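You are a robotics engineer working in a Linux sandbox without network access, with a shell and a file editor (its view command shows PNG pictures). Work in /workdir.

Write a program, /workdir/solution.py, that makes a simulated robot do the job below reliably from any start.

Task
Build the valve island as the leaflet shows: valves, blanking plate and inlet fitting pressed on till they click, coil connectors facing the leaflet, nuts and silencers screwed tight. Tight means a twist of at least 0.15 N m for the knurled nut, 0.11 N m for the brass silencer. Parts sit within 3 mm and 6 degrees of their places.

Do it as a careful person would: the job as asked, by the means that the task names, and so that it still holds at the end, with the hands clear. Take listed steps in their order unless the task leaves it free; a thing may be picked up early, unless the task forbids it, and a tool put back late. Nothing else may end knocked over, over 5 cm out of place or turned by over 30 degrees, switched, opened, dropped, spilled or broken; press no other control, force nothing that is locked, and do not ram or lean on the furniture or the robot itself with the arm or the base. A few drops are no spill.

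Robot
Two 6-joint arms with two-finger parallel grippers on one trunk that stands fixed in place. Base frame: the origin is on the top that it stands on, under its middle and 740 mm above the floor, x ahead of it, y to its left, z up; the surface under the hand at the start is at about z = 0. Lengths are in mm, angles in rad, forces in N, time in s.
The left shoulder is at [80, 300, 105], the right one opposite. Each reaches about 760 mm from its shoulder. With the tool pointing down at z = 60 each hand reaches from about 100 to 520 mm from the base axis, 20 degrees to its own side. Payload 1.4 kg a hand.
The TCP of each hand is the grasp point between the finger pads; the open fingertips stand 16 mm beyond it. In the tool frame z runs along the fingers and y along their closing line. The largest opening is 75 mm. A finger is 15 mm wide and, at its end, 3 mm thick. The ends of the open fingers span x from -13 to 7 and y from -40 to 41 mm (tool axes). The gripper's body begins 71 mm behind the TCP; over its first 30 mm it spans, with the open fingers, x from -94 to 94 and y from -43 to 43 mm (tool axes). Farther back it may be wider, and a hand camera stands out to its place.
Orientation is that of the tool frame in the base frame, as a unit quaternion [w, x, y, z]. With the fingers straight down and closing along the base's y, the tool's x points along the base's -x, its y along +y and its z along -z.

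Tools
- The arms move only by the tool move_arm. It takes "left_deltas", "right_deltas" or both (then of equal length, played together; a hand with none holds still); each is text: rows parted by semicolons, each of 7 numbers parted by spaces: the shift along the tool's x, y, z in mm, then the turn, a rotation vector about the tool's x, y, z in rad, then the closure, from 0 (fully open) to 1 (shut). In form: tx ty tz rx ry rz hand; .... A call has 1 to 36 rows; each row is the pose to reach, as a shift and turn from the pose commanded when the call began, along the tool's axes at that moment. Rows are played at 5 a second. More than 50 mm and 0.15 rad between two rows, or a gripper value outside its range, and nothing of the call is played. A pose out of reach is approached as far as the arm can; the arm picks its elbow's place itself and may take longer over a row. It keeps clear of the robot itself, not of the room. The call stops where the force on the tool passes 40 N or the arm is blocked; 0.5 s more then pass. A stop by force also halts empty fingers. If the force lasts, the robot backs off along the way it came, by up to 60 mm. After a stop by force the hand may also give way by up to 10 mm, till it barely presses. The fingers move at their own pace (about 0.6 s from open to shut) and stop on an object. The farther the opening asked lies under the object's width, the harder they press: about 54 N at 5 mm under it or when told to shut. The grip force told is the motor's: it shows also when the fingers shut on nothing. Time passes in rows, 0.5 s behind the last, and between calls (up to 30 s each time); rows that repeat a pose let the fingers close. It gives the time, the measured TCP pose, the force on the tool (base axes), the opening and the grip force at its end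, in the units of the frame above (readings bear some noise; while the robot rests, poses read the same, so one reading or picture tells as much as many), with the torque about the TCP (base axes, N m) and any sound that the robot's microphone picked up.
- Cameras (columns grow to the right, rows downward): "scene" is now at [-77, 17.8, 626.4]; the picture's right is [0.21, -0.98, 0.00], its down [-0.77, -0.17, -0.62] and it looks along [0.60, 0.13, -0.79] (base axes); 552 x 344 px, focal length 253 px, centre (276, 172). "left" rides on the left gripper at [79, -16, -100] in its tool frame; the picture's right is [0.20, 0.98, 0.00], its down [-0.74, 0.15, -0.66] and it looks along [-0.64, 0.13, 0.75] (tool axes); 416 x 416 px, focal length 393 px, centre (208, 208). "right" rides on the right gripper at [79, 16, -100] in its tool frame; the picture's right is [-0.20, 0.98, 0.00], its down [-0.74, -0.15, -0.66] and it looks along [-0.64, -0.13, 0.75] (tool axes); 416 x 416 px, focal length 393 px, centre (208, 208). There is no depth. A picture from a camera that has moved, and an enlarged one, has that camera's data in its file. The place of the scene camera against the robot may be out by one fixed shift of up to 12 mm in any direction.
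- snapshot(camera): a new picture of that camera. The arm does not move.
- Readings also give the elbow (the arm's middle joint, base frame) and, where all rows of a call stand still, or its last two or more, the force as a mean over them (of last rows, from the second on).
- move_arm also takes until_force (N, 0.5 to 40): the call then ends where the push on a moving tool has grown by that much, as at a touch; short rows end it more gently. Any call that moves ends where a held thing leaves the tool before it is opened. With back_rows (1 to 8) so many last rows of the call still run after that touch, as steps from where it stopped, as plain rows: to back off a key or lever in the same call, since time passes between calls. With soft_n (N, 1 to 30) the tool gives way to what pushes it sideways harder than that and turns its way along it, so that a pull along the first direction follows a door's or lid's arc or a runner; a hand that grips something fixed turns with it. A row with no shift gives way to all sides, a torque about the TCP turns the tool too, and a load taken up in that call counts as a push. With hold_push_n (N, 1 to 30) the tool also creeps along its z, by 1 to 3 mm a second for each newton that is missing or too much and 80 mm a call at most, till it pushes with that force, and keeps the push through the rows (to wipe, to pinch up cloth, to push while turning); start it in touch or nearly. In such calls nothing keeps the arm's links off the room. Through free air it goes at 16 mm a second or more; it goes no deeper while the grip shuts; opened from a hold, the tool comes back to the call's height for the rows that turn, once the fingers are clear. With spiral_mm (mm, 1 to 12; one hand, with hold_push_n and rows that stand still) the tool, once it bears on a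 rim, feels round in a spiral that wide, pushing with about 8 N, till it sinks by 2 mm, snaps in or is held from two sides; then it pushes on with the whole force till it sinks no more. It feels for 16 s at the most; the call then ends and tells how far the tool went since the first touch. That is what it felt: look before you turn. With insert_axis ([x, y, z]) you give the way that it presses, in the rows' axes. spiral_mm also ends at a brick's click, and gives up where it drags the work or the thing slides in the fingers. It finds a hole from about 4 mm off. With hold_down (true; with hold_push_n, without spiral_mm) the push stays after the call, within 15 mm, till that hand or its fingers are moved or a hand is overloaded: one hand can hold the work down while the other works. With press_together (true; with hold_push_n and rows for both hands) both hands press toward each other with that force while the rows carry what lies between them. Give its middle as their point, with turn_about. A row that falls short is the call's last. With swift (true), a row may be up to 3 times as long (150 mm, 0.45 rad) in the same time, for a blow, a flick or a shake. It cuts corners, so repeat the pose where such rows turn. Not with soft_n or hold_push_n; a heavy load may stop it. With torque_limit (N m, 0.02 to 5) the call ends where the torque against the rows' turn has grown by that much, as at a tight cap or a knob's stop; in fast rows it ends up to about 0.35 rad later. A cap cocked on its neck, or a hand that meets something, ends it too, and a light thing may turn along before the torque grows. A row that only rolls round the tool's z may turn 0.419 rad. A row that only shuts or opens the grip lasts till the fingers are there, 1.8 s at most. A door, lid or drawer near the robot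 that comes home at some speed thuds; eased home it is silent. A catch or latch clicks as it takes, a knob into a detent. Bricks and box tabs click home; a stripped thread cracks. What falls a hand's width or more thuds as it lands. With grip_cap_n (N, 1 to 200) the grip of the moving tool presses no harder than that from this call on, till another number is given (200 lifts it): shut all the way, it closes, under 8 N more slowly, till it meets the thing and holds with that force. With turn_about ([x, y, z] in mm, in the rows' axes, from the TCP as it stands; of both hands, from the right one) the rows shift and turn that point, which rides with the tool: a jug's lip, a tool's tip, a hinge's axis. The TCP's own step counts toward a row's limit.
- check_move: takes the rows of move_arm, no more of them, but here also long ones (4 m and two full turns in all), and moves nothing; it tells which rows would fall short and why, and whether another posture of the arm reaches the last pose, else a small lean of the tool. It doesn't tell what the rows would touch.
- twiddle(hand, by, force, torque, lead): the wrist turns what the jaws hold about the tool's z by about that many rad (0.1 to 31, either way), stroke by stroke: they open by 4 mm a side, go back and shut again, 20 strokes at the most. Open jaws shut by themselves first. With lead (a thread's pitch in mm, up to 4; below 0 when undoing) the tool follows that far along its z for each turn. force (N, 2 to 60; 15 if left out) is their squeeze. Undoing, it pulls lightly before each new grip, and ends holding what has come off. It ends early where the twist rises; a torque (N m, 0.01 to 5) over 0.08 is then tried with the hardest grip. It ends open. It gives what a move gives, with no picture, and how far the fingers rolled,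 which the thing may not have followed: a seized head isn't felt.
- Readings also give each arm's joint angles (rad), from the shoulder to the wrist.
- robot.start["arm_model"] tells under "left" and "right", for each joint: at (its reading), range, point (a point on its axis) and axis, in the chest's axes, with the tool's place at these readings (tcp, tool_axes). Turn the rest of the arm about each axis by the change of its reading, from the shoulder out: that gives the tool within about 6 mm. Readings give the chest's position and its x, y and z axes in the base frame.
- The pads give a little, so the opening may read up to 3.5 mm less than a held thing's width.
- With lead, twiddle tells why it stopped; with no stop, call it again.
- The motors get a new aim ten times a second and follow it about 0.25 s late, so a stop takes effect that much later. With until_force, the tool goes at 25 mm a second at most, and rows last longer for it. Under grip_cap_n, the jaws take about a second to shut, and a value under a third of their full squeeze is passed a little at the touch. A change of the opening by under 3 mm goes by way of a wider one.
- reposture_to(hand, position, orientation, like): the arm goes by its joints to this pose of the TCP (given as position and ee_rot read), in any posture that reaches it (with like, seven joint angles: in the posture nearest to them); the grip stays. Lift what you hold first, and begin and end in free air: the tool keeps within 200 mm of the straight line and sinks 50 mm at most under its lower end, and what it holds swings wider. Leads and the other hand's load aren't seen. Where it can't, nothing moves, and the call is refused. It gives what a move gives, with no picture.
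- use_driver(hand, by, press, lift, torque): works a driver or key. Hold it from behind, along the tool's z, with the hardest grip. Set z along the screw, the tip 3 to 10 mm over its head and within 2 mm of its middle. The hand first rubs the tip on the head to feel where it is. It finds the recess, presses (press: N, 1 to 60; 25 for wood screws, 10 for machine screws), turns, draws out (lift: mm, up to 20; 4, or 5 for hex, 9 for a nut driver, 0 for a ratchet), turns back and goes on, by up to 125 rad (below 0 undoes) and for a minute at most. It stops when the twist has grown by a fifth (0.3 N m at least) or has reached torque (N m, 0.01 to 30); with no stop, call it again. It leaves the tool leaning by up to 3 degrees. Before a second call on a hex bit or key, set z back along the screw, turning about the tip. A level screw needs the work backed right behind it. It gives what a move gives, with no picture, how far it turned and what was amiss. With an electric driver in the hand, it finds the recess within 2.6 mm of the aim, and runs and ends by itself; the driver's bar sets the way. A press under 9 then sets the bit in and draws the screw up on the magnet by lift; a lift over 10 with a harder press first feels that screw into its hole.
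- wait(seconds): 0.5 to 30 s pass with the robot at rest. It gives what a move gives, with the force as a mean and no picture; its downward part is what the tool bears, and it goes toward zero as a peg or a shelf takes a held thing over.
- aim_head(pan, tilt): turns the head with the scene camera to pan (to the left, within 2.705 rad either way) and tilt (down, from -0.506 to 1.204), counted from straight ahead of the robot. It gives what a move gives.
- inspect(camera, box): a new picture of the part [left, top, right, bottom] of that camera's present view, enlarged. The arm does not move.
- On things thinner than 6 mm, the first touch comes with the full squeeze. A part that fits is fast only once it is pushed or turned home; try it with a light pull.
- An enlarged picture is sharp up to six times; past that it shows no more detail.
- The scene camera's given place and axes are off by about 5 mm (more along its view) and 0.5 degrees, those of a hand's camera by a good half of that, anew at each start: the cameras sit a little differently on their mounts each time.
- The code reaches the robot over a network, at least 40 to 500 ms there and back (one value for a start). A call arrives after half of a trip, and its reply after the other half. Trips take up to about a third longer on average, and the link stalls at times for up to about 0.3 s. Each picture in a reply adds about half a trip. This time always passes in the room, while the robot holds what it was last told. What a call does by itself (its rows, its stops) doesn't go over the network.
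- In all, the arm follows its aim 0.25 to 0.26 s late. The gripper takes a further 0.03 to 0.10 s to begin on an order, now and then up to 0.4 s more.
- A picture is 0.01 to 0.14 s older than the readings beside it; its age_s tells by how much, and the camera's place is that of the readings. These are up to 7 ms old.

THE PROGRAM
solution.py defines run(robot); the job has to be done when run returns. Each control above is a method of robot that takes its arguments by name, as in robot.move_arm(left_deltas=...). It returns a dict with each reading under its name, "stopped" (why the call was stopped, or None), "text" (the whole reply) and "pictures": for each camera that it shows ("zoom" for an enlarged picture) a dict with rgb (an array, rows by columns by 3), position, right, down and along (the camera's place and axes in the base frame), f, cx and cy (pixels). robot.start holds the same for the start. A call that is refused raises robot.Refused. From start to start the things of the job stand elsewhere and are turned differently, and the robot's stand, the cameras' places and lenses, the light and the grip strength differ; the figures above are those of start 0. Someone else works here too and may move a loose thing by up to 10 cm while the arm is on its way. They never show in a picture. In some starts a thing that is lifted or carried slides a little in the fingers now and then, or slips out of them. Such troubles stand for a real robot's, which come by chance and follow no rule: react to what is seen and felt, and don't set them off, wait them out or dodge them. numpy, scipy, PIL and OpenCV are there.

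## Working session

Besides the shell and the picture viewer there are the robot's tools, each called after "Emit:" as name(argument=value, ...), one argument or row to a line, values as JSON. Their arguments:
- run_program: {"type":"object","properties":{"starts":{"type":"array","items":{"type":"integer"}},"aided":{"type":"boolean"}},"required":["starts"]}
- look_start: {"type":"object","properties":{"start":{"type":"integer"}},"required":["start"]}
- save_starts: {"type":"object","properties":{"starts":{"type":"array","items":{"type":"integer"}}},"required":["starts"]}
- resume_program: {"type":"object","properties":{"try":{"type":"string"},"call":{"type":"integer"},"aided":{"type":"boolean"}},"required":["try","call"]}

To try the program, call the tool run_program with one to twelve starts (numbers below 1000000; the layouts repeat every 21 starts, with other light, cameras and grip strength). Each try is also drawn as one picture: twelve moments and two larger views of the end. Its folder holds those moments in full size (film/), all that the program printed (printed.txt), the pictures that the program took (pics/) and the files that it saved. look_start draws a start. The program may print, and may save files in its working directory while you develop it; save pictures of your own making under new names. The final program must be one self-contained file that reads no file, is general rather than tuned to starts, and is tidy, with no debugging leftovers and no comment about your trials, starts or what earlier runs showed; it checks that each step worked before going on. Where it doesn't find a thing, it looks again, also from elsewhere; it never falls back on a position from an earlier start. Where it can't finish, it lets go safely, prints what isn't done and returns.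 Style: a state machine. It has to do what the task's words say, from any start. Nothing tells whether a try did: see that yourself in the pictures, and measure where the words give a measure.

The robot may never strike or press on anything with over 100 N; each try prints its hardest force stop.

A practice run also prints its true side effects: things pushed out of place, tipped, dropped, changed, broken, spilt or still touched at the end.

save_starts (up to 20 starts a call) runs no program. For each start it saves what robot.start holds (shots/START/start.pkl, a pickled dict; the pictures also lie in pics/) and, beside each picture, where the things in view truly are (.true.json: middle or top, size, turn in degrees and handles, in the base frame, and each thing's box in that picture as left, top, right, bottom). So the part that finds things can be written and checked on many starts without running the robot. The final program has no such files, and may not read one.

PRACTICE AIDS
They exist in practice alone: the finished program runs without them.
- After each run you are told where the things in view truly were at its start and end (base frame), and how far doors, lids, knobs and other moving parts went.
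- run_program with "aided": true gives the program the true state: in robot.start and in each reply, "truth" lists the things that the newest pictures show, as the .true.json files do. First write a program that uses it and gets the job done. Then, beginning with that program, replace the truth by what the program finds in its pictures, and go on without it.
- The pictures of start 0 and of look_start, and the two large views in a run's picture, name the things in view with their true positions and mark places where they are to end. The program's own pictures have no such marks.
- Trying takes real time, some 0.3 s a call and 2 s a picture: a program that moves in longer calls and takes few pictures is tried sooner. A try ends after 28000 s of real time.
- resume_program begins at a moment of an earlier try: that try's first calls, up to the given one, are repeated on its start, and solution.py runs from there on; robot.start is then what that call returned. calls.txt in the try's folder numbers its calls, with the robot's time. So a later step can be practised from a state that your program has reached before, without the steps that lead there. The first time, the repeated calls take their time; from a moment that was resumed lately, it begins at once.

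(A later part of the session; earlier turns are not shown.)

```bash
cd /workdir && cat src/j_skills.py
```

```text
# ----------------------------------------------------------------------------------------------------------
# What an arm does with the help of its camera
# ----------------------------------------------------------------------------------------------------------

# A thing counts as seen where this share of its edges is found.
SEEN = 0.5

# The hand's rolls for looking at a thing from several sides.
SIDES = (0.0, 70 * DEG, -70 * DEG)

# The grip for screwing, in N, lets the pads slip before a thread can strip.
SCREW_GRIP = 30.0

# The wrist's own friction reads as up to so many N m, and from so many on a thread is stiff.
FREE_TWIST, STIFF = 0.06, 0.1


class Worker:
    """An arm at work. `local` is the manifold's pose as its camera last saw it from close by."""

    def __init__(self, arm, world):
        self.arm, self.world, self.local = arm, world, None

    # Getting about

    def arrives(self, path, pace=1.0):
        arm = self.arm
        return arm.follow(path, pace=pace) or apart(arm.tool, arm.true_pose(path[-1])) < 12

    def move(self, path):
        if not self.arrives(path):
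            raise Trouble(f"the {self.arm.side} arm fell short")

    def travel(self, goal):
        """Far out the arm sways, so it goes slowly there; and its friction may pass for a block, so it tries twice."""
        arm = self.arm
        reach = norm((arm.true_pose(np.array([arm.q, goal]))[:, :3, 3] - arm.foot)[:, :2]).max()
        for _ in range(2):
            route = plan_route(arm, goal, self.world.obstacles(arm))
            if self.arrives(np.repeat(route, 2, 0)[:-1], np.clip((780 - reach) / 300, 0.4, 1)):
                return
        raise Trouble(f"the {arm.side} arm fell short")

    def may_take(self, tool):
        """Whether the robot would let the arm come down to this pose of the tool and move a little about it."""
        arm = self.arm
        descent = arm.above(tool, (50, 25, 0))
        if min(arm.self_gap(q, self.world.arms) for q in descent) >= 45:
            return True
        around = arm.postures(np.array([shift(*4 * rz(a * DEG)[:, 0]) @ tool for a in range(0, 360, 90)]))[0]
        return arm.permits([*(np.r_[q[0], FOLDED[1:]] for q in (arm.q, descent[0])), *descent, *around], last=7)

    def rise(self, by):
        self.move(self.arm.above(self.arm.tool, np.linspace(0, by, int(by / 7) + 2)[1:]))

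    def approach(self, tool, over):
        """Travels to well over a pose of the tool, and comes down to so far over it."""
        high, *path = self.arm.above(tool, over + np.array([18, 12, 6, 0]))
        self.travel(high)
        self.move(path)

    def set_opening(self, opening):
        if abs(self.arm.width - opening) > 1:
            self.arm.grip([opening])

    def let_go(self, obstacles):
        """Eases the fingers open as far as there is room, and takes them up off the part."""
        arm = self.arm
        top = apply(arm.tool @ arm.load.T, arm.load.shape.corners)[:, 2].max()
        arm.load = None
        arm.grip([arm.width + 3.5, arm.width + 3.5, best_opening(arm, arm.tool, arm.width + 1, obstacles)[0]])
        self.rise(max(top + 14 - height(arm, arm.q), 20))

    # Looking

    def sight(self, span):
        """A picture, in which the island is sought within span mm; that tells more of the arm's errors."""
        arm, M = self.arm, self.world.M
        island, covers = self.world.island()
        picture, covers = arm.picture(), covers + arm.covers(2)
        centre, pivot = picture.on_level(picture.middle - [0, 80], DECK), arm.tool[:3, 3]
        for sway, lean in itertools.product((0, 4, -4), (0, 3.5, -3.5, 7, -7)):
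            R = rot(rz(arm.q[0]) @ [sway, lean, 0] * DEG)
            T = search(island, about(R, pivot) @ M, picture, centre, span, np.arange(-6, 7, 3) * DEG, covers)
            for reach in (6, 4):
                fit = fit_edges(island, T, [picture], [30, 30, 30, 0.1, 0.1, 0.1], covers, reach, rounds=6)
                T = fit.T
            if fit.support > 0.78 or arm.calibrated:
                break
        tool, lever = M @ inv(fit.T) @ arm.tool, np.eye(6)
        lever[:3, 3:] = -np.cross(np.eye(3), tool[:3, 3] - M[:3, 3])
        trace("sight", fit.support, fit.count, d6(offset(tool, arm.tool)))
        show("sight", picture, [(island, fit.T)], covers)
        if fit.support > 0.78 and fit.count > 100:
            arm.learn(tool, lever @ fit.spread @ lever.T)
            picture.camera = tool @ arm.mount
            if arm.table is None:
                arm.table = table_colour(picture, M)
        picture.covers = [(shape, picture.camera @ inv(arm.mount), margin) for shape, _, margin in arm.covers(2)[:2]]
        return picture

    def face(self, point, distance=220, roll=0.0, part=None):
        """Goes to where the camera looks down on a point from between the fingers."""
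        self.travel(plan_view(self.world, self.arm, point, distance, roll, part))
        if self.arm.width < 25:
            self.set_opening(40)

    def close_up(self, shape, T, margin):
        return self.arm.picture(apply(T, shape.corners), margin)

    def fit_part(self, kind, T, picture, span, sigma, covers):
        """Fits a part that is expected at T, give or take span mm; a hexagon is tried at several turns."""
        shape, fits = SHAPES[kind], []
        for turn in (0, 20, -20) if kind in ("silencer", "fitting") else (0,):
            guess = T @ pose(rz(turn * DEG))
            found = search(shape, guess, picture, apply(T, shape.centre), span, covers=covers, grain=0.6)
            guess[:3, 3] += apply(found, shape.centre) - apply(guess, shape.centre)
            fits.append(fit_edges(shape, guess, [picture], sigma, covers, reach=1.5 + span / 10, rounds=6))
        return max(fits, key=lambda f: f.support)

    def locate(self, part, span):
        """Measures a part that lies just under the fingers."""
        covers = self.arm.covers(1.5) + [(s, T, 1) for s, T, _ in self.world.obstacles(part, *self.world.arms)]
        picture = self.close_up(part.shape, part.T, span + 3)
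        fit = self.fit_part(part.kind, part.T, picture, span, [4, 4, 4, 0.012, 0.012, 0.12], covers)
        trace("locate", fit.support, d6(offset(fit.T, part.T)))
        show("locate", picture, [(part.shape, fit.T)], covers)
        if fit.support < SEEN:
            raise Trouble(f"the {part.kind} is not where it was")
        part.T = fit.T

    def measure_load(self):
        """Measures how the part sits between the fingers; it may have slid, or turned about the pads or its stem."""
        arm, load, by_stem = self.arm, self.arm.load, self.arm.width < STEM_WIDTH + 3

        def fit_near(held, span):
            T, axes = arm.tool @ held, np.kron(np.eye(2), arm.tool[:3, :3])
            spread = axes @ np.diag(np.array([2, 1, 2, 0.012, 0.03, 0.015]) ** 2) @ axes.T
            spread[3:, 3:] += np.outer(T[:3, 2], T[:3, 2]) * 0.08 ** 2 * by_stem
            return self.fit_part(load.kind, T, picture, span, np.linalg.inv(spread), arm.covers()[:2])

        picture = self.close_up(load.shape, arm.tool @ load.T, 7)
        fit = fit_near(load.T, 7)
        if fit.support < 0.6:
            trace("load astray", fit.support)
            picture = self.close_up(load.shape, arm.tool @ load.T, 20)
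            turns = itertools.product(range(-30, 31, 10), (0, -20, 20) if by_stem else (0,))
            fits = [fit_near(about(ry(a * DEG), PAD) @ load.T @ about(rz(b * DEG), [0, STEM_Y, 0]), 14) for a, b in turns]
            fit = fit_near(inv(arm.tool) @ max(fits, key=lambda f: f.support).T, 5)
        trace("load", fit.support, d6(offset(inv(arm.tool) @ fit.T, load.T)), arm.width)
        show("load", picture, [(load.shape, fit.T)], arm.covers()[:2])
        if fit.support < SEEN:
            raise Trouble(f"the {load.kind} is not held as it should be")
        load.T = inv(arm.tool) @ fit.T

    def measure_island(self):
        """Gives the number of edge points that the measurement rests on."""
        (island, covers), arm, M = self.world.island(), self.arm, self.world.M
        picture, covers = arm.picture(), covers + arm.covers(1.5)
        point = apply(arm.tool, TIP) - 30 * UP
        slid = apply(search(island, M, picture, point, 9, covers=covers, grain=1) @ inv(M), point) - point
        fit = max((fit_edges(island, T, [picture], [2.5, 2.5, 2.5, 0.005, 0.005, 0.008], covers, 5, M, rounds=7)
                   for T in (M, shift(*slid) @ M)), key=lambda f: f.support)
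        trace("island", fit.support, fit.count, d6(offset(fit.T, self.world.M)))
        show("island", picture, [(island, fit.T)], covers)
        if fit.support < SEEN:
            raise Trouble("the island is not where it should be")
        self.local = fit.T
        return fit.count * (fit.support > 0.7)

    def measure_seated(self, slot):
        """The share of its edges that a part on the island shows, and how far it is off its place."""
        seat = self.local @ slot.seat
        covers = self.arm.covers(1.5) + [(MANIFOLD, self.local, -0.5)]
        covers += [(s.shape, shift(z=s.rests_at * (not s.fast)) @ self.local @ s.seat, -0.3)
                   for s in self.world.slots if s.filled and s is not slot]
        T = shift(z=slot.rests_at * (not slot.fast)) @ seat
        picture = self.close_up(slot.shape, T, 10)
        free = self.fit_part(slot.kind, T, picture, 8, [2, 2, 2, 0.02, 0.02, 0.1], covers)
        fit = fit_edges(slot.shape, free.T, [picture], [0.15, 0.15, 9, 0.02, 0.02, 9], covers, reach=2, prior=T)
        trace("seated", fit.support, free.support, fit.count, d6(offset(fit.T, seat)))
        show("seated", picture, [(slot.shape, fit.T)], covers)
        return max(fit.support, free.support - 0.2) * min(1, fit.count / 50), offset(fit.T, seat)

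    def miss_of(self, slot):
        """How far a part is off its place, as seen from here or else from other sides; None if it is not there."""
        top, findings = apply(self.world.M @ slot.seat, slot.shape.high * UP), [(0.45, None)]
        for roll in (None, *SIDES) if norm(apply(self.arm.tool, TIP) - top) < 60 else SIDES:
            if roll is not None:
                self.face(top, 170, roll)
                self.sight(15)
            with contextlib.suppress(Trouble):
                if self.measure_island() > 100 or roll is not None:
                    findings.append(self.measure_seated(slot))
            if findings[-1][0] > 0.6:
                break
        return max(findings, key=lambda finding: finding[0])[1]

    def look_round(self, point, kinds):
        """Looks at a place from several sides for parts of these kinds, however they lie."""
        pictures = []
        self.set_opening(FULL_OPENING)
        for roll in SIDES:
            self.face(point, 240, roll)
            pictures.append(self.sight(15))
        return [kind for kind in kinds if self.world.notice_stray(self.arm, pictures, point, kind)]

    # Putting a part in

    def hand_for(self, T):
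        """The tool's pose that brings the load to T; a round one is turned no more than it has to be."""
        arm = self.arm
        return (spun_like(T, arm.tool @ arm.load.T) if arm.load.kind in ROUND else T) @ inv(arm.load.T)

    def height_over(self, slot):
        return (inv(self.local @ slot.seat) @ self.arm.tool @ self.arm.load.T)[2, 3]

    def enter(self, slot, aside):
        """Lines the load up just over its pins, hole or stem, shifted by aside, and dips it. True if it went in."""
        arm = self.arm
        for over in (6.0, 4.5, 4.5):
            self.measure_load()
            self.measure_island()
            foot, before = arm.load.T[:3, 3], arm.tool
            way = arm.jacobian(arm.q, foot)[:, 1]
            meeting = shift(*(aside + (slot.meets_at - 1) * UP)) @ self.local @ slot.seat
            goal = self.hand_for(nudge(meeting, way / way[2] * np.repeat([over, 7], 3)))
            ok = arm.settle(goal, foot)
            trace("settled", ok, d6(offset(arm.tool @ shift(*foot), goal @ shift(*foot))))
            if norm(offset(arm.tool, before) * [1, 1, 0.5, 100, 100, 100]) < 3:
                break
        deep = max(slot.meets_at - 3.5, slot.rests_at + 1.5)
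        arm.dip(self.height_over(slot) - deep + 3.5, foot)
        trace("dipped", slot.meets_at - self.height_over(slot), d6(offset(arm.tool, self.hand_for(self.local @ slot.seat))))
        if self.height_over(slot) > deep:
            arm.dip(4, foot)
            trace("dipped", slot.meets_at - self.height_over(slot))
        if slot.kind in VALVE_COLOURS and deep < self.height_over(slot) < slot.meets_at:
            self.bear_down(slot, foot)
            trace("forced", slot.meets_at - self.height_over(slot), slot.fast)
        return slot.fast or self.height_over(slot) < deep

    def bear_down(self, slot, point):
        """Pushes harder and harder till the slot's part clicks, and eases off."""
        for force in slot.pushes:
            self.world.heed_clicks(self.arm, slot)
            if not slot.fast:
                self.arm.push(force, point)
        self.arm.push(0, point)
        self.world.heed_clicks(self.arm, slot)

    def stroke(self, tools, sink, piece=30):
        """Shuts the fingers and turns them through these poses as they sink, so many at a time, till it gets stiff.

        Gives the twist that is left in the wrist.
        """
        arm = self.arm
        path = arm.solve(np.array([shift(z=-sink * s) @ T for s, T in zip(np.linspace(0, 1, len(tools)), tools)]), 0.0)
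        arm.grip([0, 0], SCREW_GRIP)
        for postures in np.array_split(path, math.ceil(len(path) / piece)):
            arm.follow(postures[::-2][::-1], pace=3)
            if arm.moment[2] > STIFF:
                break
        return arm.moment[2]

    def swing_back(self, tools, opening):
        """Opens the fingers and takes them back to the first of these poses from wherever a stroke has ended."""
        arm = self.arm
        reached = np.argmin([norm(rotvec(inv(T) @ arm.tool)) for T in tools])
        arm.follow([arm.q, arm.q, *arm.solve(tools[:max(reached, 1):3][::-1], 0.0)], opening, pace=3)
```

```bash
cd /workdir && cat src/g_parts.py
```

```text
# ----------------------------------------------------------------------------------------------------------
# Finding the loose parts
# ----------------------------------------------------------------------------------------------------------

# Each material's tones against the table's: in full light, in shade, and their spread. Chrome mirrors any.
MATERIALS = {
    "table": ((0.12, 0, 0), (-0.6, 0.02, 0), (0.12, 0.05, 0.03)),
    "white": ((0.45, -0.33, -0.03), (0.9, -0.35, -0.03), (0.18, 0.06, 0.03)),
    "steel": ((0.1, -0.37, -0.035), (-0.25, -0.1, -0.01), (0.28, 0.06, 0.03)),
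    "grey": ((-0.3, -0.35, -0.05), (-0.8, -0.15, -0.03), (0.15, 0.06, 0.03)),
    "black": ((-0.8, -0.3, -0.04), (-1.5, 0.05, 0), (0.22, 0.13, 0.045)),
    "blue": ((-0.25, -1.25, -0.07), (-1.05, -0.7, -0.11), (0.25, 0.15, 0.06)),
    "azure": ((0.2, -1.15, 0), (-0.7, -1.0, -0.09), (0.2, 0.15, 0.06)),
    "green": ((-0.4, -0.58, 0.48), (-1.15, -0.2, 0.33), (0.25, 0.13, 0.1)),
    "red": ((-0.45, 0.7, -0.47), (-1.2, 0.9, -0.4), (0.25, 0.18, 0.07)),
    "orange": ((-0.1, 0.6, -0.24), (-0.9, 0.65, -0.17), (0.2, 0.15, 0.05)),
    "yellow": ((-0.15, 0.75, 0.32), (-0.85, 1.1, 0.38), (0.25, 0.2, 0.08)),
    "bronze": ((0.15, 0.28, 0.08), (-0.8, 0.4, 0.09), (0.2, 0.07, 0.03)),
    "brass": ((-0.2, 0.5, 0.15), (-0.9, 0.9, 0.24), (0.3, 0.18, 0.06)),
}
COLOURLESS = ("white", "steel", "grey", "black")

# From these qualities on, a find may be a part, is one, and plainly lies flat on the table; and a stray one counts.
DOUBTFUL, CERTAIN, PLAIN, STRAY_FOUND = 0.1, 0.22, 0.42, 0.5


def table_colour(picture, M):
    """The table's colour to this camera, taken from beside the manifold."""
    pixels = plane_pixels(picture, M, np.arange(-220, 221, 6), np.r_[-130:-70:4, 65:100:4]).reshape(-1, 2)
    colours = sample(picture.rgb, pixels[None, picture.shows(pixels)])[0] + 1.0
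    colours = colours[colours[:, 0] > 0.6 * np.percentile(colours[:, 0], 80)]
    return np.median(colours, 0).astype(np.float32)


def fill(canvas, pixels, value):
    cv2.fillConvexPoly(canvas, cv2.convexHull((pixels.clip(-2e4, 2e4) * 16).astype(np.int32)), value, shift=4)


def window(image, corner, shape):
    return cv2.warpAffine(image, np.c_[np.eye(2), -corner], tuple(shape[::-1]), flags=cv2.INTER_NEAREST)


def disc(radius):
    return cv2.getStructuringElement(cv2.MORPH_ELLIPSE, (2 * int(radius) + 1,) * 2)


class Evidence:
    """For each material, a map of how much each pixel speaks for it (up to 1) or against it (down to -1)."""

    def __init__(self, picture, table, centre, known):
        self.full, self.known = picture, known
        self.picture = picture = picture.reduced(min(1.0, 0.8 / picture.scale(centre)))
        self.scale = picture.scale(centre)
        ratio = picture.rgb / table
        tones = np.log(ratio + 0.05) @ TONES
        bare = (np.abs(tones[..., 1:]) < [0.12, 0.06]).all(-1, keepdims=True) * ratio[..., 1:2] ** 2 + np.float32(1e-5)
        around = (2 * int(45 * self.scale) + 1,) * 2
        ratio = ratio * cv2.blur(bare, around)[..., None] / cv2.blur((ratio - 1) * (bare - 1e-5) + bare, around)
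        tones = np.log((ratio + 0.12) / 1.12) @ TONES
        likely = {}
        for name, (light, shade, spread) in MATERIALS.items():
            x, way = ((tones - light) / spread).astype(np.float32), np.float32(np.subtract(shade, light) / spread)
            x -= np.clip(x @ way / (way @ way), 0, 1)[..., None] * way
            likely[name] = (1 + np.sum(x * x, -1) / 5) ** -3
        likely["steel"] = np.maximum(likely["steel"], 0.8 * likely["white"])
        best = np.max(list(likely.values()), 0) + 0.02
        table = likely.pop("table") / best
        self.for_, self.table = {name: p / best for name, p in likely.items()}, table
        self.for_["chrome"] = np.maximum(self.for_["steel"], 0.3 * (1 - table))
        self.covered, self.maps = np.zeros(table.shape, bool), {}
        self.discount_known()

    def discount_known(self):
        """Strikes out the known things, and what is too wide for a part."""
        for shape, T, margin in self.known:
            self.explain(shape, T, margin)
        wide = cv2.morphologyEx(np.uint8((self.table < 0.5) & ~self.covered), cv2.MORPH_OPEN, disc(32 * self.scale))
        self.strike(cv2.dilate(wide, disc(3 * self.scale)) > 0, COLOURLESS)

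    def strike(self, mask, names):
        self.covered |= mask
        self.maps = {}
        for name in names:
            self.for_[name][mask] = 0

    def explain(self, shape, T, margin):
        """Takes away what a known thing accounts for."""
        for colour in {s.colour for s in shape.solids}:
            mask = np.zeros(self.table.shape, np.uint8)
            for solid in shape.solids:
                corners = apply(T, solid.corners)
                if solid.colour == colour and ((corners - self.picture.eye) @ self.picture.camera[:3, 2]).max() > 30:
                    fill(mask, self.picture.project(corners), 1)
            if mask.any():
                names = self.for_ if colour == "any" else (*COLOURLESS, colour or "black")
                self.strike(cv2.dilate(mask, disc(margin * self.scale + 0.5)) > 0, names)

    def __getitem__(self, name):
        if name not in self.maps:
            strange = (1 - np.maximum(self.for_[name], self.table)) * ~self.covered
            self.maps[name] = self.for_[name] - (name != "chrome") * (self.table + 0.3 * strange)
        return self.maps[name]

    def paint(self, shape, T):
        """The shape's materials, a small canvas with their numbers from 1 on, and its corner in the picture."""
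        eye, k = apply(inv(T), self.picture.eye), shape.stack_axis
        patches = [(s.corners, s.colour) for s in sorted(shape.solids, key=lambda s: -abs(eye[k] - s.centre[k]))]
        patches = [(self.picture.project(apply(T, ring)), name) for ring, name in patches + shape.seen_marks(eye)]
        pixels, names = np.vstack([p for p, _ in patches]), sorted({name for _, name in patches})
        corner = np.floor(pixels.min(0))
        canvas = np.zeros((pixels.max(0) - corner + 2).clip(1, 400).astype(int)[::-1], np.uint8)
        for patch, name in patches:
            fill(canvas, patch - corner - 0.4 * unit(patch - patch.mean(0)), names.index(name) + 1)
        return names, canvas, corner

    def slid(self, shape, T, n):
        """A shape's scores in mm2 as it is slid in the picture by up to n pixels, and its area."""
        names, canvas, corner = self.paint(shape, T)
        scores = sum(cv2.matchTemplate(window(self[name], corner - n, np.add(canvas.shape, 2 * n)),
                                       np.float32(canvas == i + 1), cv2.TM_CCORR) for i, name in enumerate(names))
        return scores / self.scale ** 2, np.count_nonzero(canvas) / self.scale ** 2

    def match(self, shape, T, span=0.0):
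        """Slides a shape over the table by up to span mm. Gives its best score, its area and its pose there."""
        n, middle = int(span * self.scale), apply(T, shape.centre)
        scores, area = self.slid(shape, T, n)
        moved = self.picture.on_level(self.picture.project(middle) + cv2.minMaxLoc(scores)[3] - n, middle[2]) - middle
        return scores.max(), area, shift(*moved) @ T

    def stands_out(self, shape, T):
        """From 0 to 1, how far the shape is ringed by bare table."""
        (_, canvas, corner), n = self.paint(shape, T), int(5 * self.scale) + 2
        inside = np.pad(np.uint8(canvas > 0), n)
        ring = cv2.dilate(inside, disc(n)) > cv2.dilate(inside, disc(n / 2))
        return float(window(self.table, corner - n, ring.shape)[ring].mean()) if ring.any() else 0.0

    def denies(self, shape, T):
        """Whether the picture shows bare table where the shape should be."""
        _, canvas, corner = self.paint(shape, T)
        return canvas.any() and window(self.table, corner, canvas.shape)[canvas > 0].mean() > 0.75

    def patches(self, kind):
        """How much of this part's colour there is round each pixel."""
        return cv2.GaussianBlur(self[MAIN_COLOUR[kind]].clip(0), (0, 0), 0.25 * SHAPES[kind].radius * self.scale)

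    def seeds(self, kind):
        """The places over the table where there is a patch of this part's colour."""
        shape, blurred = SHAPES[kind], self.patches(kind)
        peaks = (blurred > 0.3) & (blurred >= cv2.dilate(blurred, disc(0.7 * shape.radius * self.scale)))
        return self.picture.on_level(np.argwhere(peaks)[:, ::-1], min(0.7 * shape.high[2], 22))


class Novelty(Evidence):
    """Evidence for a part that may lie in front of known things: where these show, they count like the table."""

    def discount_known(self):
        picture, names, patches = self.picture, ["table", "any", *self.for_], []
        for shape, T, _ in self.known:
            rings = [(s.corners, s.colour or "any") for s in shape.solids] + shape.seen_marks(apply(inv(T), picture.eye))
            patches += [(apply(T, ring), name) for ring, name in rings]
        canvas = np.zeros(self.table.shape, np.uint8)
        for ring, name in sorted(patches, key=lambda p: (round(p[0][:, 2].max(), 1), -norm(p[0].mean(0) - picture.eye))):
            if ((ring - picture.eye) @ picture.camera[:3, 2]).max() > 30:
                fill(canvas, picture.project(ring), names.index(name))
        expected = {name: cv2.dilate(np.uint8(canvas == i), disc(2 * self.scale + 0.5)) for i, name in enumerate(names)}
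        self.strike(expected["any"] > 0, self.for_)
        self.table = np.max([self.table * ~self.covered] + [p * expected[name] for name, p in self.for_.items()], 0)
        self.for_ = {name: np.maximum(p, 0.3 * (1 - self.table) * ~self.covered) if name in COLOURLESS else p
                     for name, p in self.for_.items()}


class Part:
    """A loose part as it was last seen: the area in mm2 that spoke for it, and how well it fitted, from 0 to 1."""

    checked = spaced = stray = False

    def __init__(self, kind, T, score, quality):
        self.kind, self.shape, self.T, self.score, self.quality = kind, SHAPES[kind], T, score, quality

    @property
    def middle(self):
        return apply(self.T, self.shape.centre)

    @property
    def merit(self):
        return self.score * self.quality

    def overlaps(self, other):
        return norm(self.middle - other.middle) < 14 or gap([(self.shape, self.T)], [(other.shape, other.T)], 0) < -3


def guess_poses(evidence, kind, seed):
    """The few ways to lie near the seed that suit the picture's colours best."""
    shape, guesses = SHAPES[kind], []
    for rest in rest_poses(kind):
        yaws = [0] if kind in ROUND and abs(rest[2, 2]) > 0.9 else np.arange(12) * 30 * DEG
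        guesses += [evidence.match(shape, pose(rz(yaw), seed * [1, 1, 0]) @ rest, 8 + 0.5 * shape.radius) for yaw in yaws]
    guesses.sort(key=lambda g: -g[0])
    poses = []
    for score, area, T in [g for g in guesses if upright(g[2])][:3] + [g for g in guesses if not upright(g[2])][:8]:
        if score > 0.12 * area and score > (0.5 if upright(T) else 0.75) * guesses[0][0]:
            for step in (0,) if kind in ROUND and abs(T[2, 2]) > 0.9 else (10, 4):
                turned = [about(rz(a * DEG), apply(T, shape.centre)) @ T for a in {-step, 0, step}]
                T = max((evidence.match(shape, U, 5) for U in turned), key=lambda g: g[0])[2]
            if all(norm(offset(T, other)[3:]) > 15 * DEG for other in poses):
                poses.append(T)
    return poses


def upright(T):
    return T[2, 2] > 0.95


def rate(evidence, kind, fit, odds):
    score, area, _ = evidence.match(SHAPES[kind], fit.T)
    score *= fit.support * odds * (1 if upright(fit.T) else 0.75)
    ring = min(1.0, evidence.stands_out(SHAPES[kind], fit.T) / 0.6)
    return Part(kind, fit.T, score, score / max(area, 1) * ring ** (1.5 if MAIN_COLOUR[kind] in COLOURLESS else 0.5))


def find_parts(evidence, kinds, centre, radius, expected):
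    """The parts of these kinds that lie on the table and reach to within a radius of the centre.

    A part is more likely to lie as it is expected to than in any other way.
    """
    guesses, found = [(p.kind, evidence.match(p.shape, p.T, 14)[2], 1.2) for p in expected], []
    for kind in kinds:
        for seed in evidence.seeds(kind):
            if norm((seed - centre)[:2]) < radius + SHAPES[kind].radius:
                guesses += [(kind, T, 1) for T in guess_poses(evidence, kind, seed)]
    candidates = [(kind, fit_edges(SHAPES[kind], T, [evidence.full], [3, 3, 0.5, 0.004, 0.004, 0.08], evidence.known,
                                   reach=3, rounds=4), odds) for kind, T, odds in guesses]
    while True:
        parts = [rate(evidence, *candidate) for candidate in candidates]
        parts = [p for p in parts if p.quality > DOUBTFUL and not any(p.overlaps(other) for other in found)]
        if not parts:
            return found
        found.append(max(parts, key=lambda p: p.score))
        evidence.explain(found[-1].shape, found[-1].T, 2)


def match_views(views, shape, T, span):
    """Shifts a shape by up to span mm to where its colours and edges suit several pictures best. Gives score and pose."""
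    middle, total = apply(T, shape.centre), 0
    steps = np.mgrid[(slice(-span, span, (int(span) | 1) * 1j + 2j),) * 3].reshape(3, -1).T
    steps = steps[norm(steps) <= span]
    for view in views:
        edges = slide_scores(shape, T, view.picture, span, 1)[0]
        colours, area = view.slid(shape, T, len(edges) // 2)
        slides = view.picture.project(middle + steps) - view.picture.project(middle)
        total = total + sample(edges + 0.5 * colours / max(area, 1), slides[None] + len(edges) // 2)[0]
    return total.max() / len(views), shift(*steps[total.argmax()]) @ T


def guess_stray(views, kind, seed):
    """The few poses near the seed, of all the ways that a part can be turned, that suit the pictures best."""
    shape, guesses = SHAPES[kind], []
    ups = [up for up in itertools.product((-1, 1e-6, 1), repeat=3) if norm(up) > 0.5]
    for up in ry(np.linspace(1e-6, math.pi - 1e-6, 7))[..., 2] if kind in ROUND else unit(np.array(ups)):
        for yaw in range(0, 1 if kind in ROUND and abs(up[2]) > 0.99 else 360, 15 if np.abs(up).max() > 0.99 else 30):
            R = rz(yaw * DEG) @ align(up, UP)
            guesses.append(match_views(views, shape, pose(R, seed - R @ shape.centre), 10 + 0.3 * shape.radius))
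    guesses = sorted(guesses, key=lambda guess: -guess[0])[:10]
    for step, axis in itertools.product((12, 6), np.eye(3)):
        guesses = [max(guess, *(match_views(views, shape, about(rot(axis * a * DEG), apply(guess[1], shape.centre)) @ guess[1], 4)
                                for a in (-step, step)), key=lambda guess: guess[0]) for guess in guesses]
    return guesses


def stray_seeds(views, kind, centre, span, fixed):
    """The places on or by the table and the fixed things at which several pictures show something new of a part's colour."""
    radius = SHAPES[kind].radius
    points = centre * [1, 1, 0] + np.mgrid[-span:span + 1:5, -span:span + 1:5, 8:140:5].reshape(3, -1, 27).transpose(1, 2, 0)
    pixels = [view.picture.project(points) for view in views]
    colour = np.sort([sample(view.patches(kind), p) * view.picture.shows(p) for view, p in zip(views, pixels)], 0)
    worth = (colour[-2] + colour.mean(0)) / 2
    worth, points = worth[worth > 0.1], points[worth > 0.1]
    room = np.min([points[:, 2]] + [other.distance(apply(inv(T), points)) for other, T, _ in fixed], 0)
    worth[(room < 3) | (room > 0.7 * radius + 5)] = 0
    while worth.any():
        seed = points[worth.argmax()]
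        worth[norm(points - seed) < radius + 8] = 0
        yield seed


def find_stray(views, kind, centre, fixed, span):
    """A part that lies in any way on or against other things near the centre, from pictures of several sides; or None."""
    shape, covers, pictures = SHAPES[kind], [(other, T, -0.3) for other, T, _ in fixed], [view.full for view in views]
    seeds, found = itertools.islice(stray_seeds(views, kind, centre, span, fixed), int(2 + span / shape.radius / 2)), []
    guesses = sorted((guess for seed in seeds for guess in guess_stray(views, kind, seed)), key=lambda guess: -guess[0])
    for (_, T), twin in itertools.product(guesses[:12], twins(kind)):
        T = fit_edges(shape, T @ twin, pictures, [5, 5, 5, 0.15, 0.15, 0.15], covers, reach=4, rounds=7).T
        fits = [fit_edges(shape, T, [picture], [1, 1, 1, 0.01, 0.01, 0.01], covers, 2, rounds=3) for picture in pictures]
        support = sum(f.support * f.count for f in fits) / (sum(f.count for f in fits) + 15)
        room = min(gap([(shape, T)], fixed, 12), lowest([(shape, T)]))
        found.append(Part(kind, T, support * views[0].match(shape, T)[1], support - 0.03 * max(abs(room) - 3, 0)))
    return max(found, key=lambda part: part.quality, default=None)
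```

```bash
cd /workdir && cat src/c_parts.py src/d_fit.py
```

```text
# ----------------------------------------------------------------------------------------------------------
# The things of the job. A part's frame lies in the middle of its underside.
# ----------------------------------------------------------------------------------------------------------

DECK = 40.0
STATIONS = -115.0 + 46.0 * np.arange(5)
EXHAUSTS, INLET = (-165.0, 165.0), 118.0
STEM_Y, COIL_HOLE_Y = 19.1, -6.0
VALVE_COLOURS = ("blue", "red", "green", "yellow")
PIN_HOLES = [(circle(r, 0.3, 0, y, 12)[::-1], "black") for y, r in ((-20, 4.3), (20, 3.1))]


def manifold_shape():
    """Its x runs along it and its y toward the leaflet."""
    solids, marks = [box(-185, 185, -38, 38, 6, DECK, "steel")], []
    for x in STATIONS:
        marks.append((rectangle(x - 12.5, x + 12.5, -34, 34, DECK + 0.3), "black"))
        marks += [(circle(2.5, DECK + 0.3, x, y, 12), "steel") for y in (-9, 0, 9)]
        solids += [drum(r, DECK + 5, DECK + 7.2, "steel", x, y, r - 1.25, 12) for y, r in ((-20, 4), (20, 2.75))]
    for x in (*EXHAUSTS, INLET):
        marks += [(circle(5.25, DECK, x), "black"), (rectangle(x - 14, x + 14, -31.5, -22.5, DECK), "white")]
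    return Shape(solids, marks)


def valve_shape(colour):
    return Shape([box(-12.9, 12.9, -35, 35, 0.4, 28, colour, 0.6), box(-12.9, 12.9, -34.5, 1.8, 28, 34, colour, 0.6),
                  drum(4.35, 28, 55.8, "chrome", y=STEM_Y, n=16), drum(3.85, 55.8, 64.2, "chrome", y=STEM_Y, n=16),
                  drum(3.85, 64.2, 66, "chrome", y=STEM_Y, top=3, n=16)],
                 [(rectangle(-11, 11, -31.1, -22.8, 34.1), "white"), (circle(2.85, 34.3, 0, -8, 12), "black"), *PIN_HOLES])


MANIFOLD = manifold_shape()
SHAPES = {colour: valve_shape(colour) for colour in VALVE_COLOURS}
SHAPES["plate"] = Shape([box(-12.9, 12.9, -35, 35, 0.4, 16, "grey", 0.6)],
                        [(rectangle(-11, 11, -31.1, -22.8, 16.1), "white"), *PIN_HOLES])
SHAPES["coil"] = Shape([box(-12, 12, -22, 10, 0, 28, "black", 1), box(-8.5, 8.5, 10, 22, 4, 24, "orange", 1.5)],
                       [(circle(4.8, z, 0, COIL_HOLE_Y)[::way], "black") for z, way in ((28, 1), (0, -1))])
SHAPES["nut"] = Shape([drum(8, 0, 4, "steel"), drum(11.2, 4, 15.6, "steel")],
                      [(circle(5.2, 16), "black"), (circle(5.2, 0)[::-1], "black")])
SHAPES["silencer"] = Shape([drum(4.5, 0, 9.5, "brass"), hexagon(18.2, 9.5, 17.2, "brass"),
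                            drum(8.45, 17.2, 40.9, "bronze", top=8), drum(8, 40.9, 43, "bronze", top=6.5)])
SHAPES["fitting"] = Shape([drum(4.8, 1.5, 14.6, "chrome"), hexagon(17.5, 14.6, 20.7, "chrome"),
                           drum(8.83, 20.7, 36.5, "azure"), drum(8.3, 36.9, 39.7, "azure")],
                          [(circle(3.9, 40), "black")])
MAIN_COLOUR = {"plate": "grey", "coil": "black", "nut": "steel", "silencer": "bronze", "fitting": "azure",
               **{colour: colour for colour in VALVE_COLOURS}}
COUNTS = {kind: {"coil": 4, "nut": 4, "silencer": 2}.get(kind, 1) for kind in SHAPES}
WEIGHTS = {"plate": 0.7, "coil": 0.7, "silencer": 0.4, "fitting": 0.2, "nut": 0.2, **dict.fromkeys(VALVE_COLOURS, 1.3)}
ROUND = ("nut", "silencer", "fitting")

MANIFOLD_BASE, OUTLETS = Shape([box(-208, 208, -32, 32, 0, 9, "black")]), Shape([box(-135, 89, -53, -38, 12, 32, "blue")])
RACK = Shape([box(-75, 75, -16, 16, 0, 24, "steel")], [(circle(5.5, 24, x), "black") for x in (-45, 0, 45)])
SHEET, SHEET_SLOPE = Shape([box(-210, 210, 0, 298, -1, 0)]), 60 * DEG
EASEL = Shape([Solid(*([(x, y, z), (x, 195, z), (x, 195, 266), (x, 148, 266)] for x in (-210, 210)), colour)
               for y, z, colour in ((-2, 0, "white"), (20, 39, "any"))])
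BACK_BOARD = Shape([box(-720, 720, 468, 500, 0, 600)])
POLE = Shape([drum(50, 0, 12, n=12), box(-33, 33, -33, 33, 12, 75),
              Solid(circle(20, 0, n=8), circle(18, 560, -150, n=8))])


@functools.lru_cache(maxsize=None)
def rest_poses(kind):
    """The ways in which a part can lie on the table with its middle over the origin; upright comes first."""
    ups = [(0, 0, 1), (1, 0, 0), (0, 0.51, -0.86) if kind in VALVE_COLOURS else (0, 1e-6, -1)]
    ups += [] if kind in ROUND else [(-1, 0, 0), (0, 1, 0), (0, -1, 0)]
    shape, turns = SHAPES[kind], [align(unit(np.array(up, float)), UP) for up in ups]
    return [pose(R, np.r_[-(R @ shape.centre)[:2], 0 if R[2, 2] == 1 else -lowest([(shape, pose(R))])]) for R in turns]


def twins(kind):
    """The turns of a part after which it looks much the same; the first is none."""
    axes = {"plate": (0, 1, 2), "coil": (1,), "nut": (0,)}.get(kind, ())
    centre = 9.8 * UP if kind == "nut" else SHAPES[kind].centre
    return [pose()] + [about(rot(math.pi * np.eye(3)[axis]), centre) for axis in axes]


def finger_shape(width):
    """The fingers at this opening, in the tool's frame; the two tips come first."""
    def ring(side, z, inner, outer):
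        return [(x, side * (width / 2 + y), z) for x, y in (*inner, *outer)]

    tips, roots = [], []
    for side in (-1, 1):
        end = ring(side, 16, [(-4, -0.1), (7, -0.1)], [(5, 3.6), (-4, 3.6)])
        pad = ring(side, -11, [(-30.8, 0.5), (7, 0.5)], [(7, 7.7), (-22, 7.7)])
        root = ring(side, -60, [(-75, 0.5), (7, 0.5)], [(7, 26), (-65, 26)])
        tips.append(Solid(end, pad))
        roots.append(Solid(pad, root))
    return Shape(tips + roots)


def fingertip_outline(width):
    """The fingertips against the background, as the hand's camera sees them."""
    corners = [(7, 7.3, -11), (5.5, 3.3, 15.6), (5.5, 2, 16.4), (6.3, 0, 15.8), (-4, -0.1, 16), (-30.8, 0.5, -11)]
    return Outline([[(x, side * (width / 2 + y), z) for x, y, z in corners] for side in (-1, 1)])


GRIPPER = Shape([box(-99, 8, -43, 43, -92, -58), drum(32, -200, -92, x=-44, n=8)])
CAMERAS = {side: Shape([box(-13, 13, -14, 14, -15, 15).moved(pose(ry(-40 * DEG), (90, y, -115))),
                        Solid(rectangle(-17, -13, -12, 12, -136), rectangle(78, 88, y - 10, y + 10, -112))])
           for side, y in (("left", -18), ("right", 18))}
FOOT = Shape([box(-36, 36, -100, 100, 0, 8), drum(40, 8, 60, n=12), drum(58, 60, 140, n=12)])
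LINKS = [Shape([box(-36, 36, -38, 38, -36, 264)]),
         Shape([box(-98, 45, -50, 50, -45, 90), box(-92, -28, -33, 33, 90, 278)]),
         Shape([box(-72, 34, -42, 42, -34, 108)])]


# ----------------------------------------------------------------------------------------------------------
# Pictures, and fitting a shape's edges to them
# ----------------------------------------------------------------------------------------------------------

TONES = np.array([[0.33, 0.34, 0.33], [1.0, 0, -1.0], [-0.5, 1.0, -0.5]], np.float32).T


class Picture:
    """A picture, its camera's pose in whatever frame the shapes are fitted in, and what of the hand is in its way."""

    covers = ()

    def __init__(self, data, camera=None):
        self.rgb, self.f = np.ascontiguousarray(data["rgb"]), float(data["f"])
        self.middle = np.array([data["cx"], data["cy"]]) - 0.5
        self.size = np.array(self.rgb.shape[1::-1])
        if camera is None:
            u, _, v = np.linalg.svd(np.array([data["right"], data["down"], data["along"]]).T)
            camera = pose(u @ v, data["position"])
        self.camera, self._tones = camera, None

    @property
    def eye(self):
        return self.camera[:3, 3]

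    @property
    def tones(self):
        """Logarithmic brightness and two colour differences, so that edges count alike in light and shade."""
        if self._tones is None:
            tones = np.log(self.rgb.astype(np.float32) + 14) @ TONES
            self._tones = np.dstack([cv2.GaussianBlur(tones[..., 0], (0, 0), 0.7),
                                     cv2.GaussianBlur(tones[..., 1:], (0, 0), 1.1)])
        return self._tones

    def project(self, points):
        local = (np.asarray(points, float) - self.eye) @ self.camera[:3, :3]
        return self.middle + self.f * local[..., :2] / np.maximum(local[..., 2:], 1.0)

    def rays(self, pixels):
        xy = (np.asarray(pixels, float) - self.middle) / self.f
        return np.concatenate([xy, np.ones_like(xy[..., :1])], -1) @ self.camera[:3, :3].T

    def on_level(self, pixels, z):
        rays = self.rays(pixels)
        return self.eye + rays * ((z - self.eye[2]) / np.minimum(rays[..., 2:], -1e-3))

    def shows(self, pixels, margin=0):
        return ((pixels >= margin) & (pixels <= self.size - 1 - margin)).all(-1)

    def scale(self, point):
        """Pixels to the mm at a point."""
        return self.f / max((point - self.eye) @ self.camera[:3, 2], 30.0)

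    def reduced(self, factor):
        rgb = cv2.resize(self.rgb, None, fx=factor, fy=factor, interpolation=cv2.INTER_AREA)
        cx, cy = (self.middle + 0.5) * factor
        return Picture({"rgb": rgb, "f": self.f * factor, "cx": cx, "cy": cy}, self.camera)


def sample(image, pixels):
    return cv2.remap(image, np.asarray(pixels, np.float32), None, cv2.INTER_LINEAR, borderMode=cv2.BORDER_REPLICATE)


def edge_points(shape, T, picture, covers=(), spacing=5.0):
    """Points on the edges that the picture should show, and the edges' directions, in the shape's frame.

    covers: (shape, pose, margin) of the things that may be in the way.
    """
    eye = apply(inv(T), picture.eye)
    edges = shape.seen_edges(eye)
    way = edges[:, 1] - edges[:, 0]
    nearest = np.clip(np.sum((eye - edges[:, 0]) * way, 1) / np.sum(way * way, 1), 0, 1)
    sight = edges[:, 0] + nearest[:, None] * way - eye
    share = norm(np.cross(way, unit(sight))) * picture.f / norm(sight) / spacing
    ends = np.cumsum(share)
    stops = np.arange(0.5, ends[-1])
    which = np.searchsorted(ends, stops)
    points = edges[which, 1] - way[which] * ((ends[which] - stops) / share[which])[:, None]
    keep = picture.shows(picture.project(apply(T, points)), 3)
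    points, which = points[keep], which[keep]
    keep = ~shape.hides(points, eye, -0.08)
    for other, place, margin in (*covers, *picture.covers):
        keep &= ~other.hides(apply(inv(place) @ T, points), apply(inv(place), picture.eye), margin)
    return points[keep] + edges[which[keep], 2], unit(way[which[keep]])


def edge_normals(picture, points, ways):
    pixels = picture.project(points)
    along = unit(picture.project(points + 0.1 * ways) - pixels)
    return pixels, np.c_[-along[:, 1], along[:, 0]]


def find_steps(picture, pixels, normals, reach):
    """The three strongest steps in tone across each edge point: their offsets in pixels and their strengths."""
    across = np.arange(-reach - 2, reach + 3)
    line = pixels[:, None] + across[None, :, None] * normals[:, None]
    side = np.c_[normals[:, 1], -normals[:, 0]][:, None]
    profile = sum(sample(picture.tones, line + k * side) for k in (-1.6, 0, 1.6)) / 3
    step = norm(profile[:, 2:] - profile[:, :-2])
    before, here, after = step[:, :-2], step[:, 1:-1], step[:, 2:]
    strength = np.where((here >= before) & (here > after), here, 0)
    place = across[2:-2] + 0.5 * (before - after) / np.minimum(before - 2 * here + after, -1e-6)
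    best = np.argsort(-strength, 1)[:, :3]
    return np.take_along_axis(place, best, 1), np.take_along_axis(strength, best, 1)


class Fit:
    """A fitted pose, the share of the edge points that found an edge, their number, and the pose's spread."""

    def __init__(self, T, support, count, spread):
        self.T, self.support, self.count, self.spread = T, support, count, spread


def fit_edges(shape, T, pictures, sigma, covers=(), reach=2.5, prior=None, rounds=5):
    """Moves the pose T till the shape's edges lie on those of the pictures.

    sigma: the spread of the prior pose (three shifts, three turns), or its 6 x 6 inverse covariance.
    reach: how far, in mm, the edges may lie from where T puts them.
    """
    prior = T if prior is None else prior
    sigma = np.asarray(sigma, float)
    stiffness = sigma if sigma.ndim == 2 else np.diag(sigma ** -2.0)
    normal_matrix, support, count = stiffness, 0.0, 0
    for turn in range(rounds):
        views = []
        for picture in pictures:
            points, ways = edge_points(shape, T, picture, covers)
            if len(points) < 4:
                continue
            world = apply(T, points)
            pixels, normals = edge_normals(picture, world, ways @ T[:3, :3].T)
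            scale = picture.scale(world.mean(0))
            fine = max(0.6, 0.1 * scale)
            width = fine * max(reach * scale / 2 / fine, 1) ** (1 - turn / max(rounds - 1, 1))
            places, strengths = find_steps(picture, pixels, normals, int(2.2 * width + 2))
            merit = np.clip((strengths - 0.02) / 0.06, 0, 1) * np.clip(strengths / 0.25, 0, 1) ** 0.5
            views.append((picture, points, pixels, normals, places, merit, width, fine))
        if not views:
            break
        for _ in range(3):
            normal_matrix, gradient = stiffness.copy(), -stiffness @ offset(T, prior)
            found = count = 0
            for picture, points, pixels, normals, places, merit, width, fine in views:
                world = apply(T, points)
                now = picture.project(world)
                misses = places - np.sum((now - pixels) * normals, 1)[:, None]
                weights = merit / (1 + (misses / width) ** 2 / 2) ** 2
                pick = weights.argmax(1)[:, None]
                miss, weight = (np.take_along_axis(a, pick, 1)[:, 0] for a in (misses, weights))
                depth = (world - picture.eye) @ picture.camera[:3, 2]
                pull = np.c_[normals * picture.f, -np.sum(normals * (now - picture.middle), 1)]
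                pull = pull @ picture.camera[:3, :3].T / depth[:, None]
                J = np.c_[pull, np.cross(world - T[:3, 3], pull)]
                found += np.sum((np.abs(miss) < 2 * fine) & (weight > 0.02))
                count += len(miss)
                weight = weight / (1.5 * width) ** 2
                normal_matrix += J.T @ (J * weight[:, None])
                gradient += J.T @ (weight * miss)
            T = nudge(T, np.linalg.solve(normal_matrix, gradient))
            support = found / count
    return Fit(T, support, count, np.linalg.inv(normal_matrix))


@functools.lru_cache(maxsize=4)
def edge_maps(picture, k):
    """For twelve directions, how plainly an edge runs across them at each pixel of the picture made k times smaller."""
    tones = picture.tones[:picture.size[1] // k * k, :picture.size[0] // k * k]
    small = cv2.resize(tones, tuple(picture.size // k), interpolation=cv2.INTER_AREA)
    gx, gy = (cv2.Sobel(small, cv2.CV_32F, *d, scale=0.25) for d in ((1, 0), (0, 1)))
    across = np.array([norm(gx * math.cos(a) + gy * math.sin(a)) for a in np.arange(12) * math.pi / 12])
    return np.clip(across - 1.5 * np.roll(across, 6, 0), 0, None) / (across + 0.15)


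def slide_scores(shape, T, picture, span, grain, covers=()):
    """How well the shape's edges meet the picture's when slid by up to span mm, in steps of about grain mm.

    Gives the scores and, for each, the slide in pixels.
    """
    points, ways = edge_points(shape, T, picture, covers, spacing=7.0)
    if len(points) < 10:
        return np.zeros((1, 1)), np.zeros((1, 1, 2))
    world = apply(T, points)
    pixels, normals = edge_normals(picture, world, ways @ T[:3, :3].T)
    scale = picture.scale(world.mean(0))
    k = max(1, int(round(grain * scale)))
    n = int(span * scale / k) + 1
    maps = np.pad(edge_maps(picture, k), [(0,), (n + 1,), (n + 1,)])
    bins = np.round(np.arctan2(normals[:, 1], normals[:, 0]) * 12 / math.pi).astype(int) % 12
    scores = np.zeros((2 * n + 1, 2 * n + 1), np.float32)
    for (u, v), b in zip(((pixels + 0.5) // k).astype(int) + 1, bins):
        scores += maps[b][v:v + 2 * n + 1, u:u + 2 * n + 1]
    steps = np.arange(-n, n + 1) * k
    return scores / len(points), np.dstack(np.meshgrid(steps, steps))


def swing(T, picture, point, slide):
    """T turned about the camera, so that a point moves in the picture by slide."""
    R = align(unit(point - picture.eye), unit(picture.rays(picture.project(point) + slide)))
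    return pose(R, picture.eye - R @ picture.eye) @ T


def zoom_box(whole, points, margin):
    """The part of a camera's whole view that holds the points and a margin in mm, enlarged six times at most."""
    points = np.atleast_2d(points)
    pixels = whole.project(points)
    grow = margin * whole.scale(points.mean(0))
    low, high = (pixels.min(0) - grow).clip(0, whole.size), (pixels.max(0) + grow).clip(0, whole.size)
    half = whole.size / 2 * np.clip(((high - low) / whole.size).max(), 1 / 6, 1)
    centre = ((low + high) / 2).clip(half, whole.size - half)
    return [int(round(v)) for v in (*(centre - half), *(centre + half))]
```

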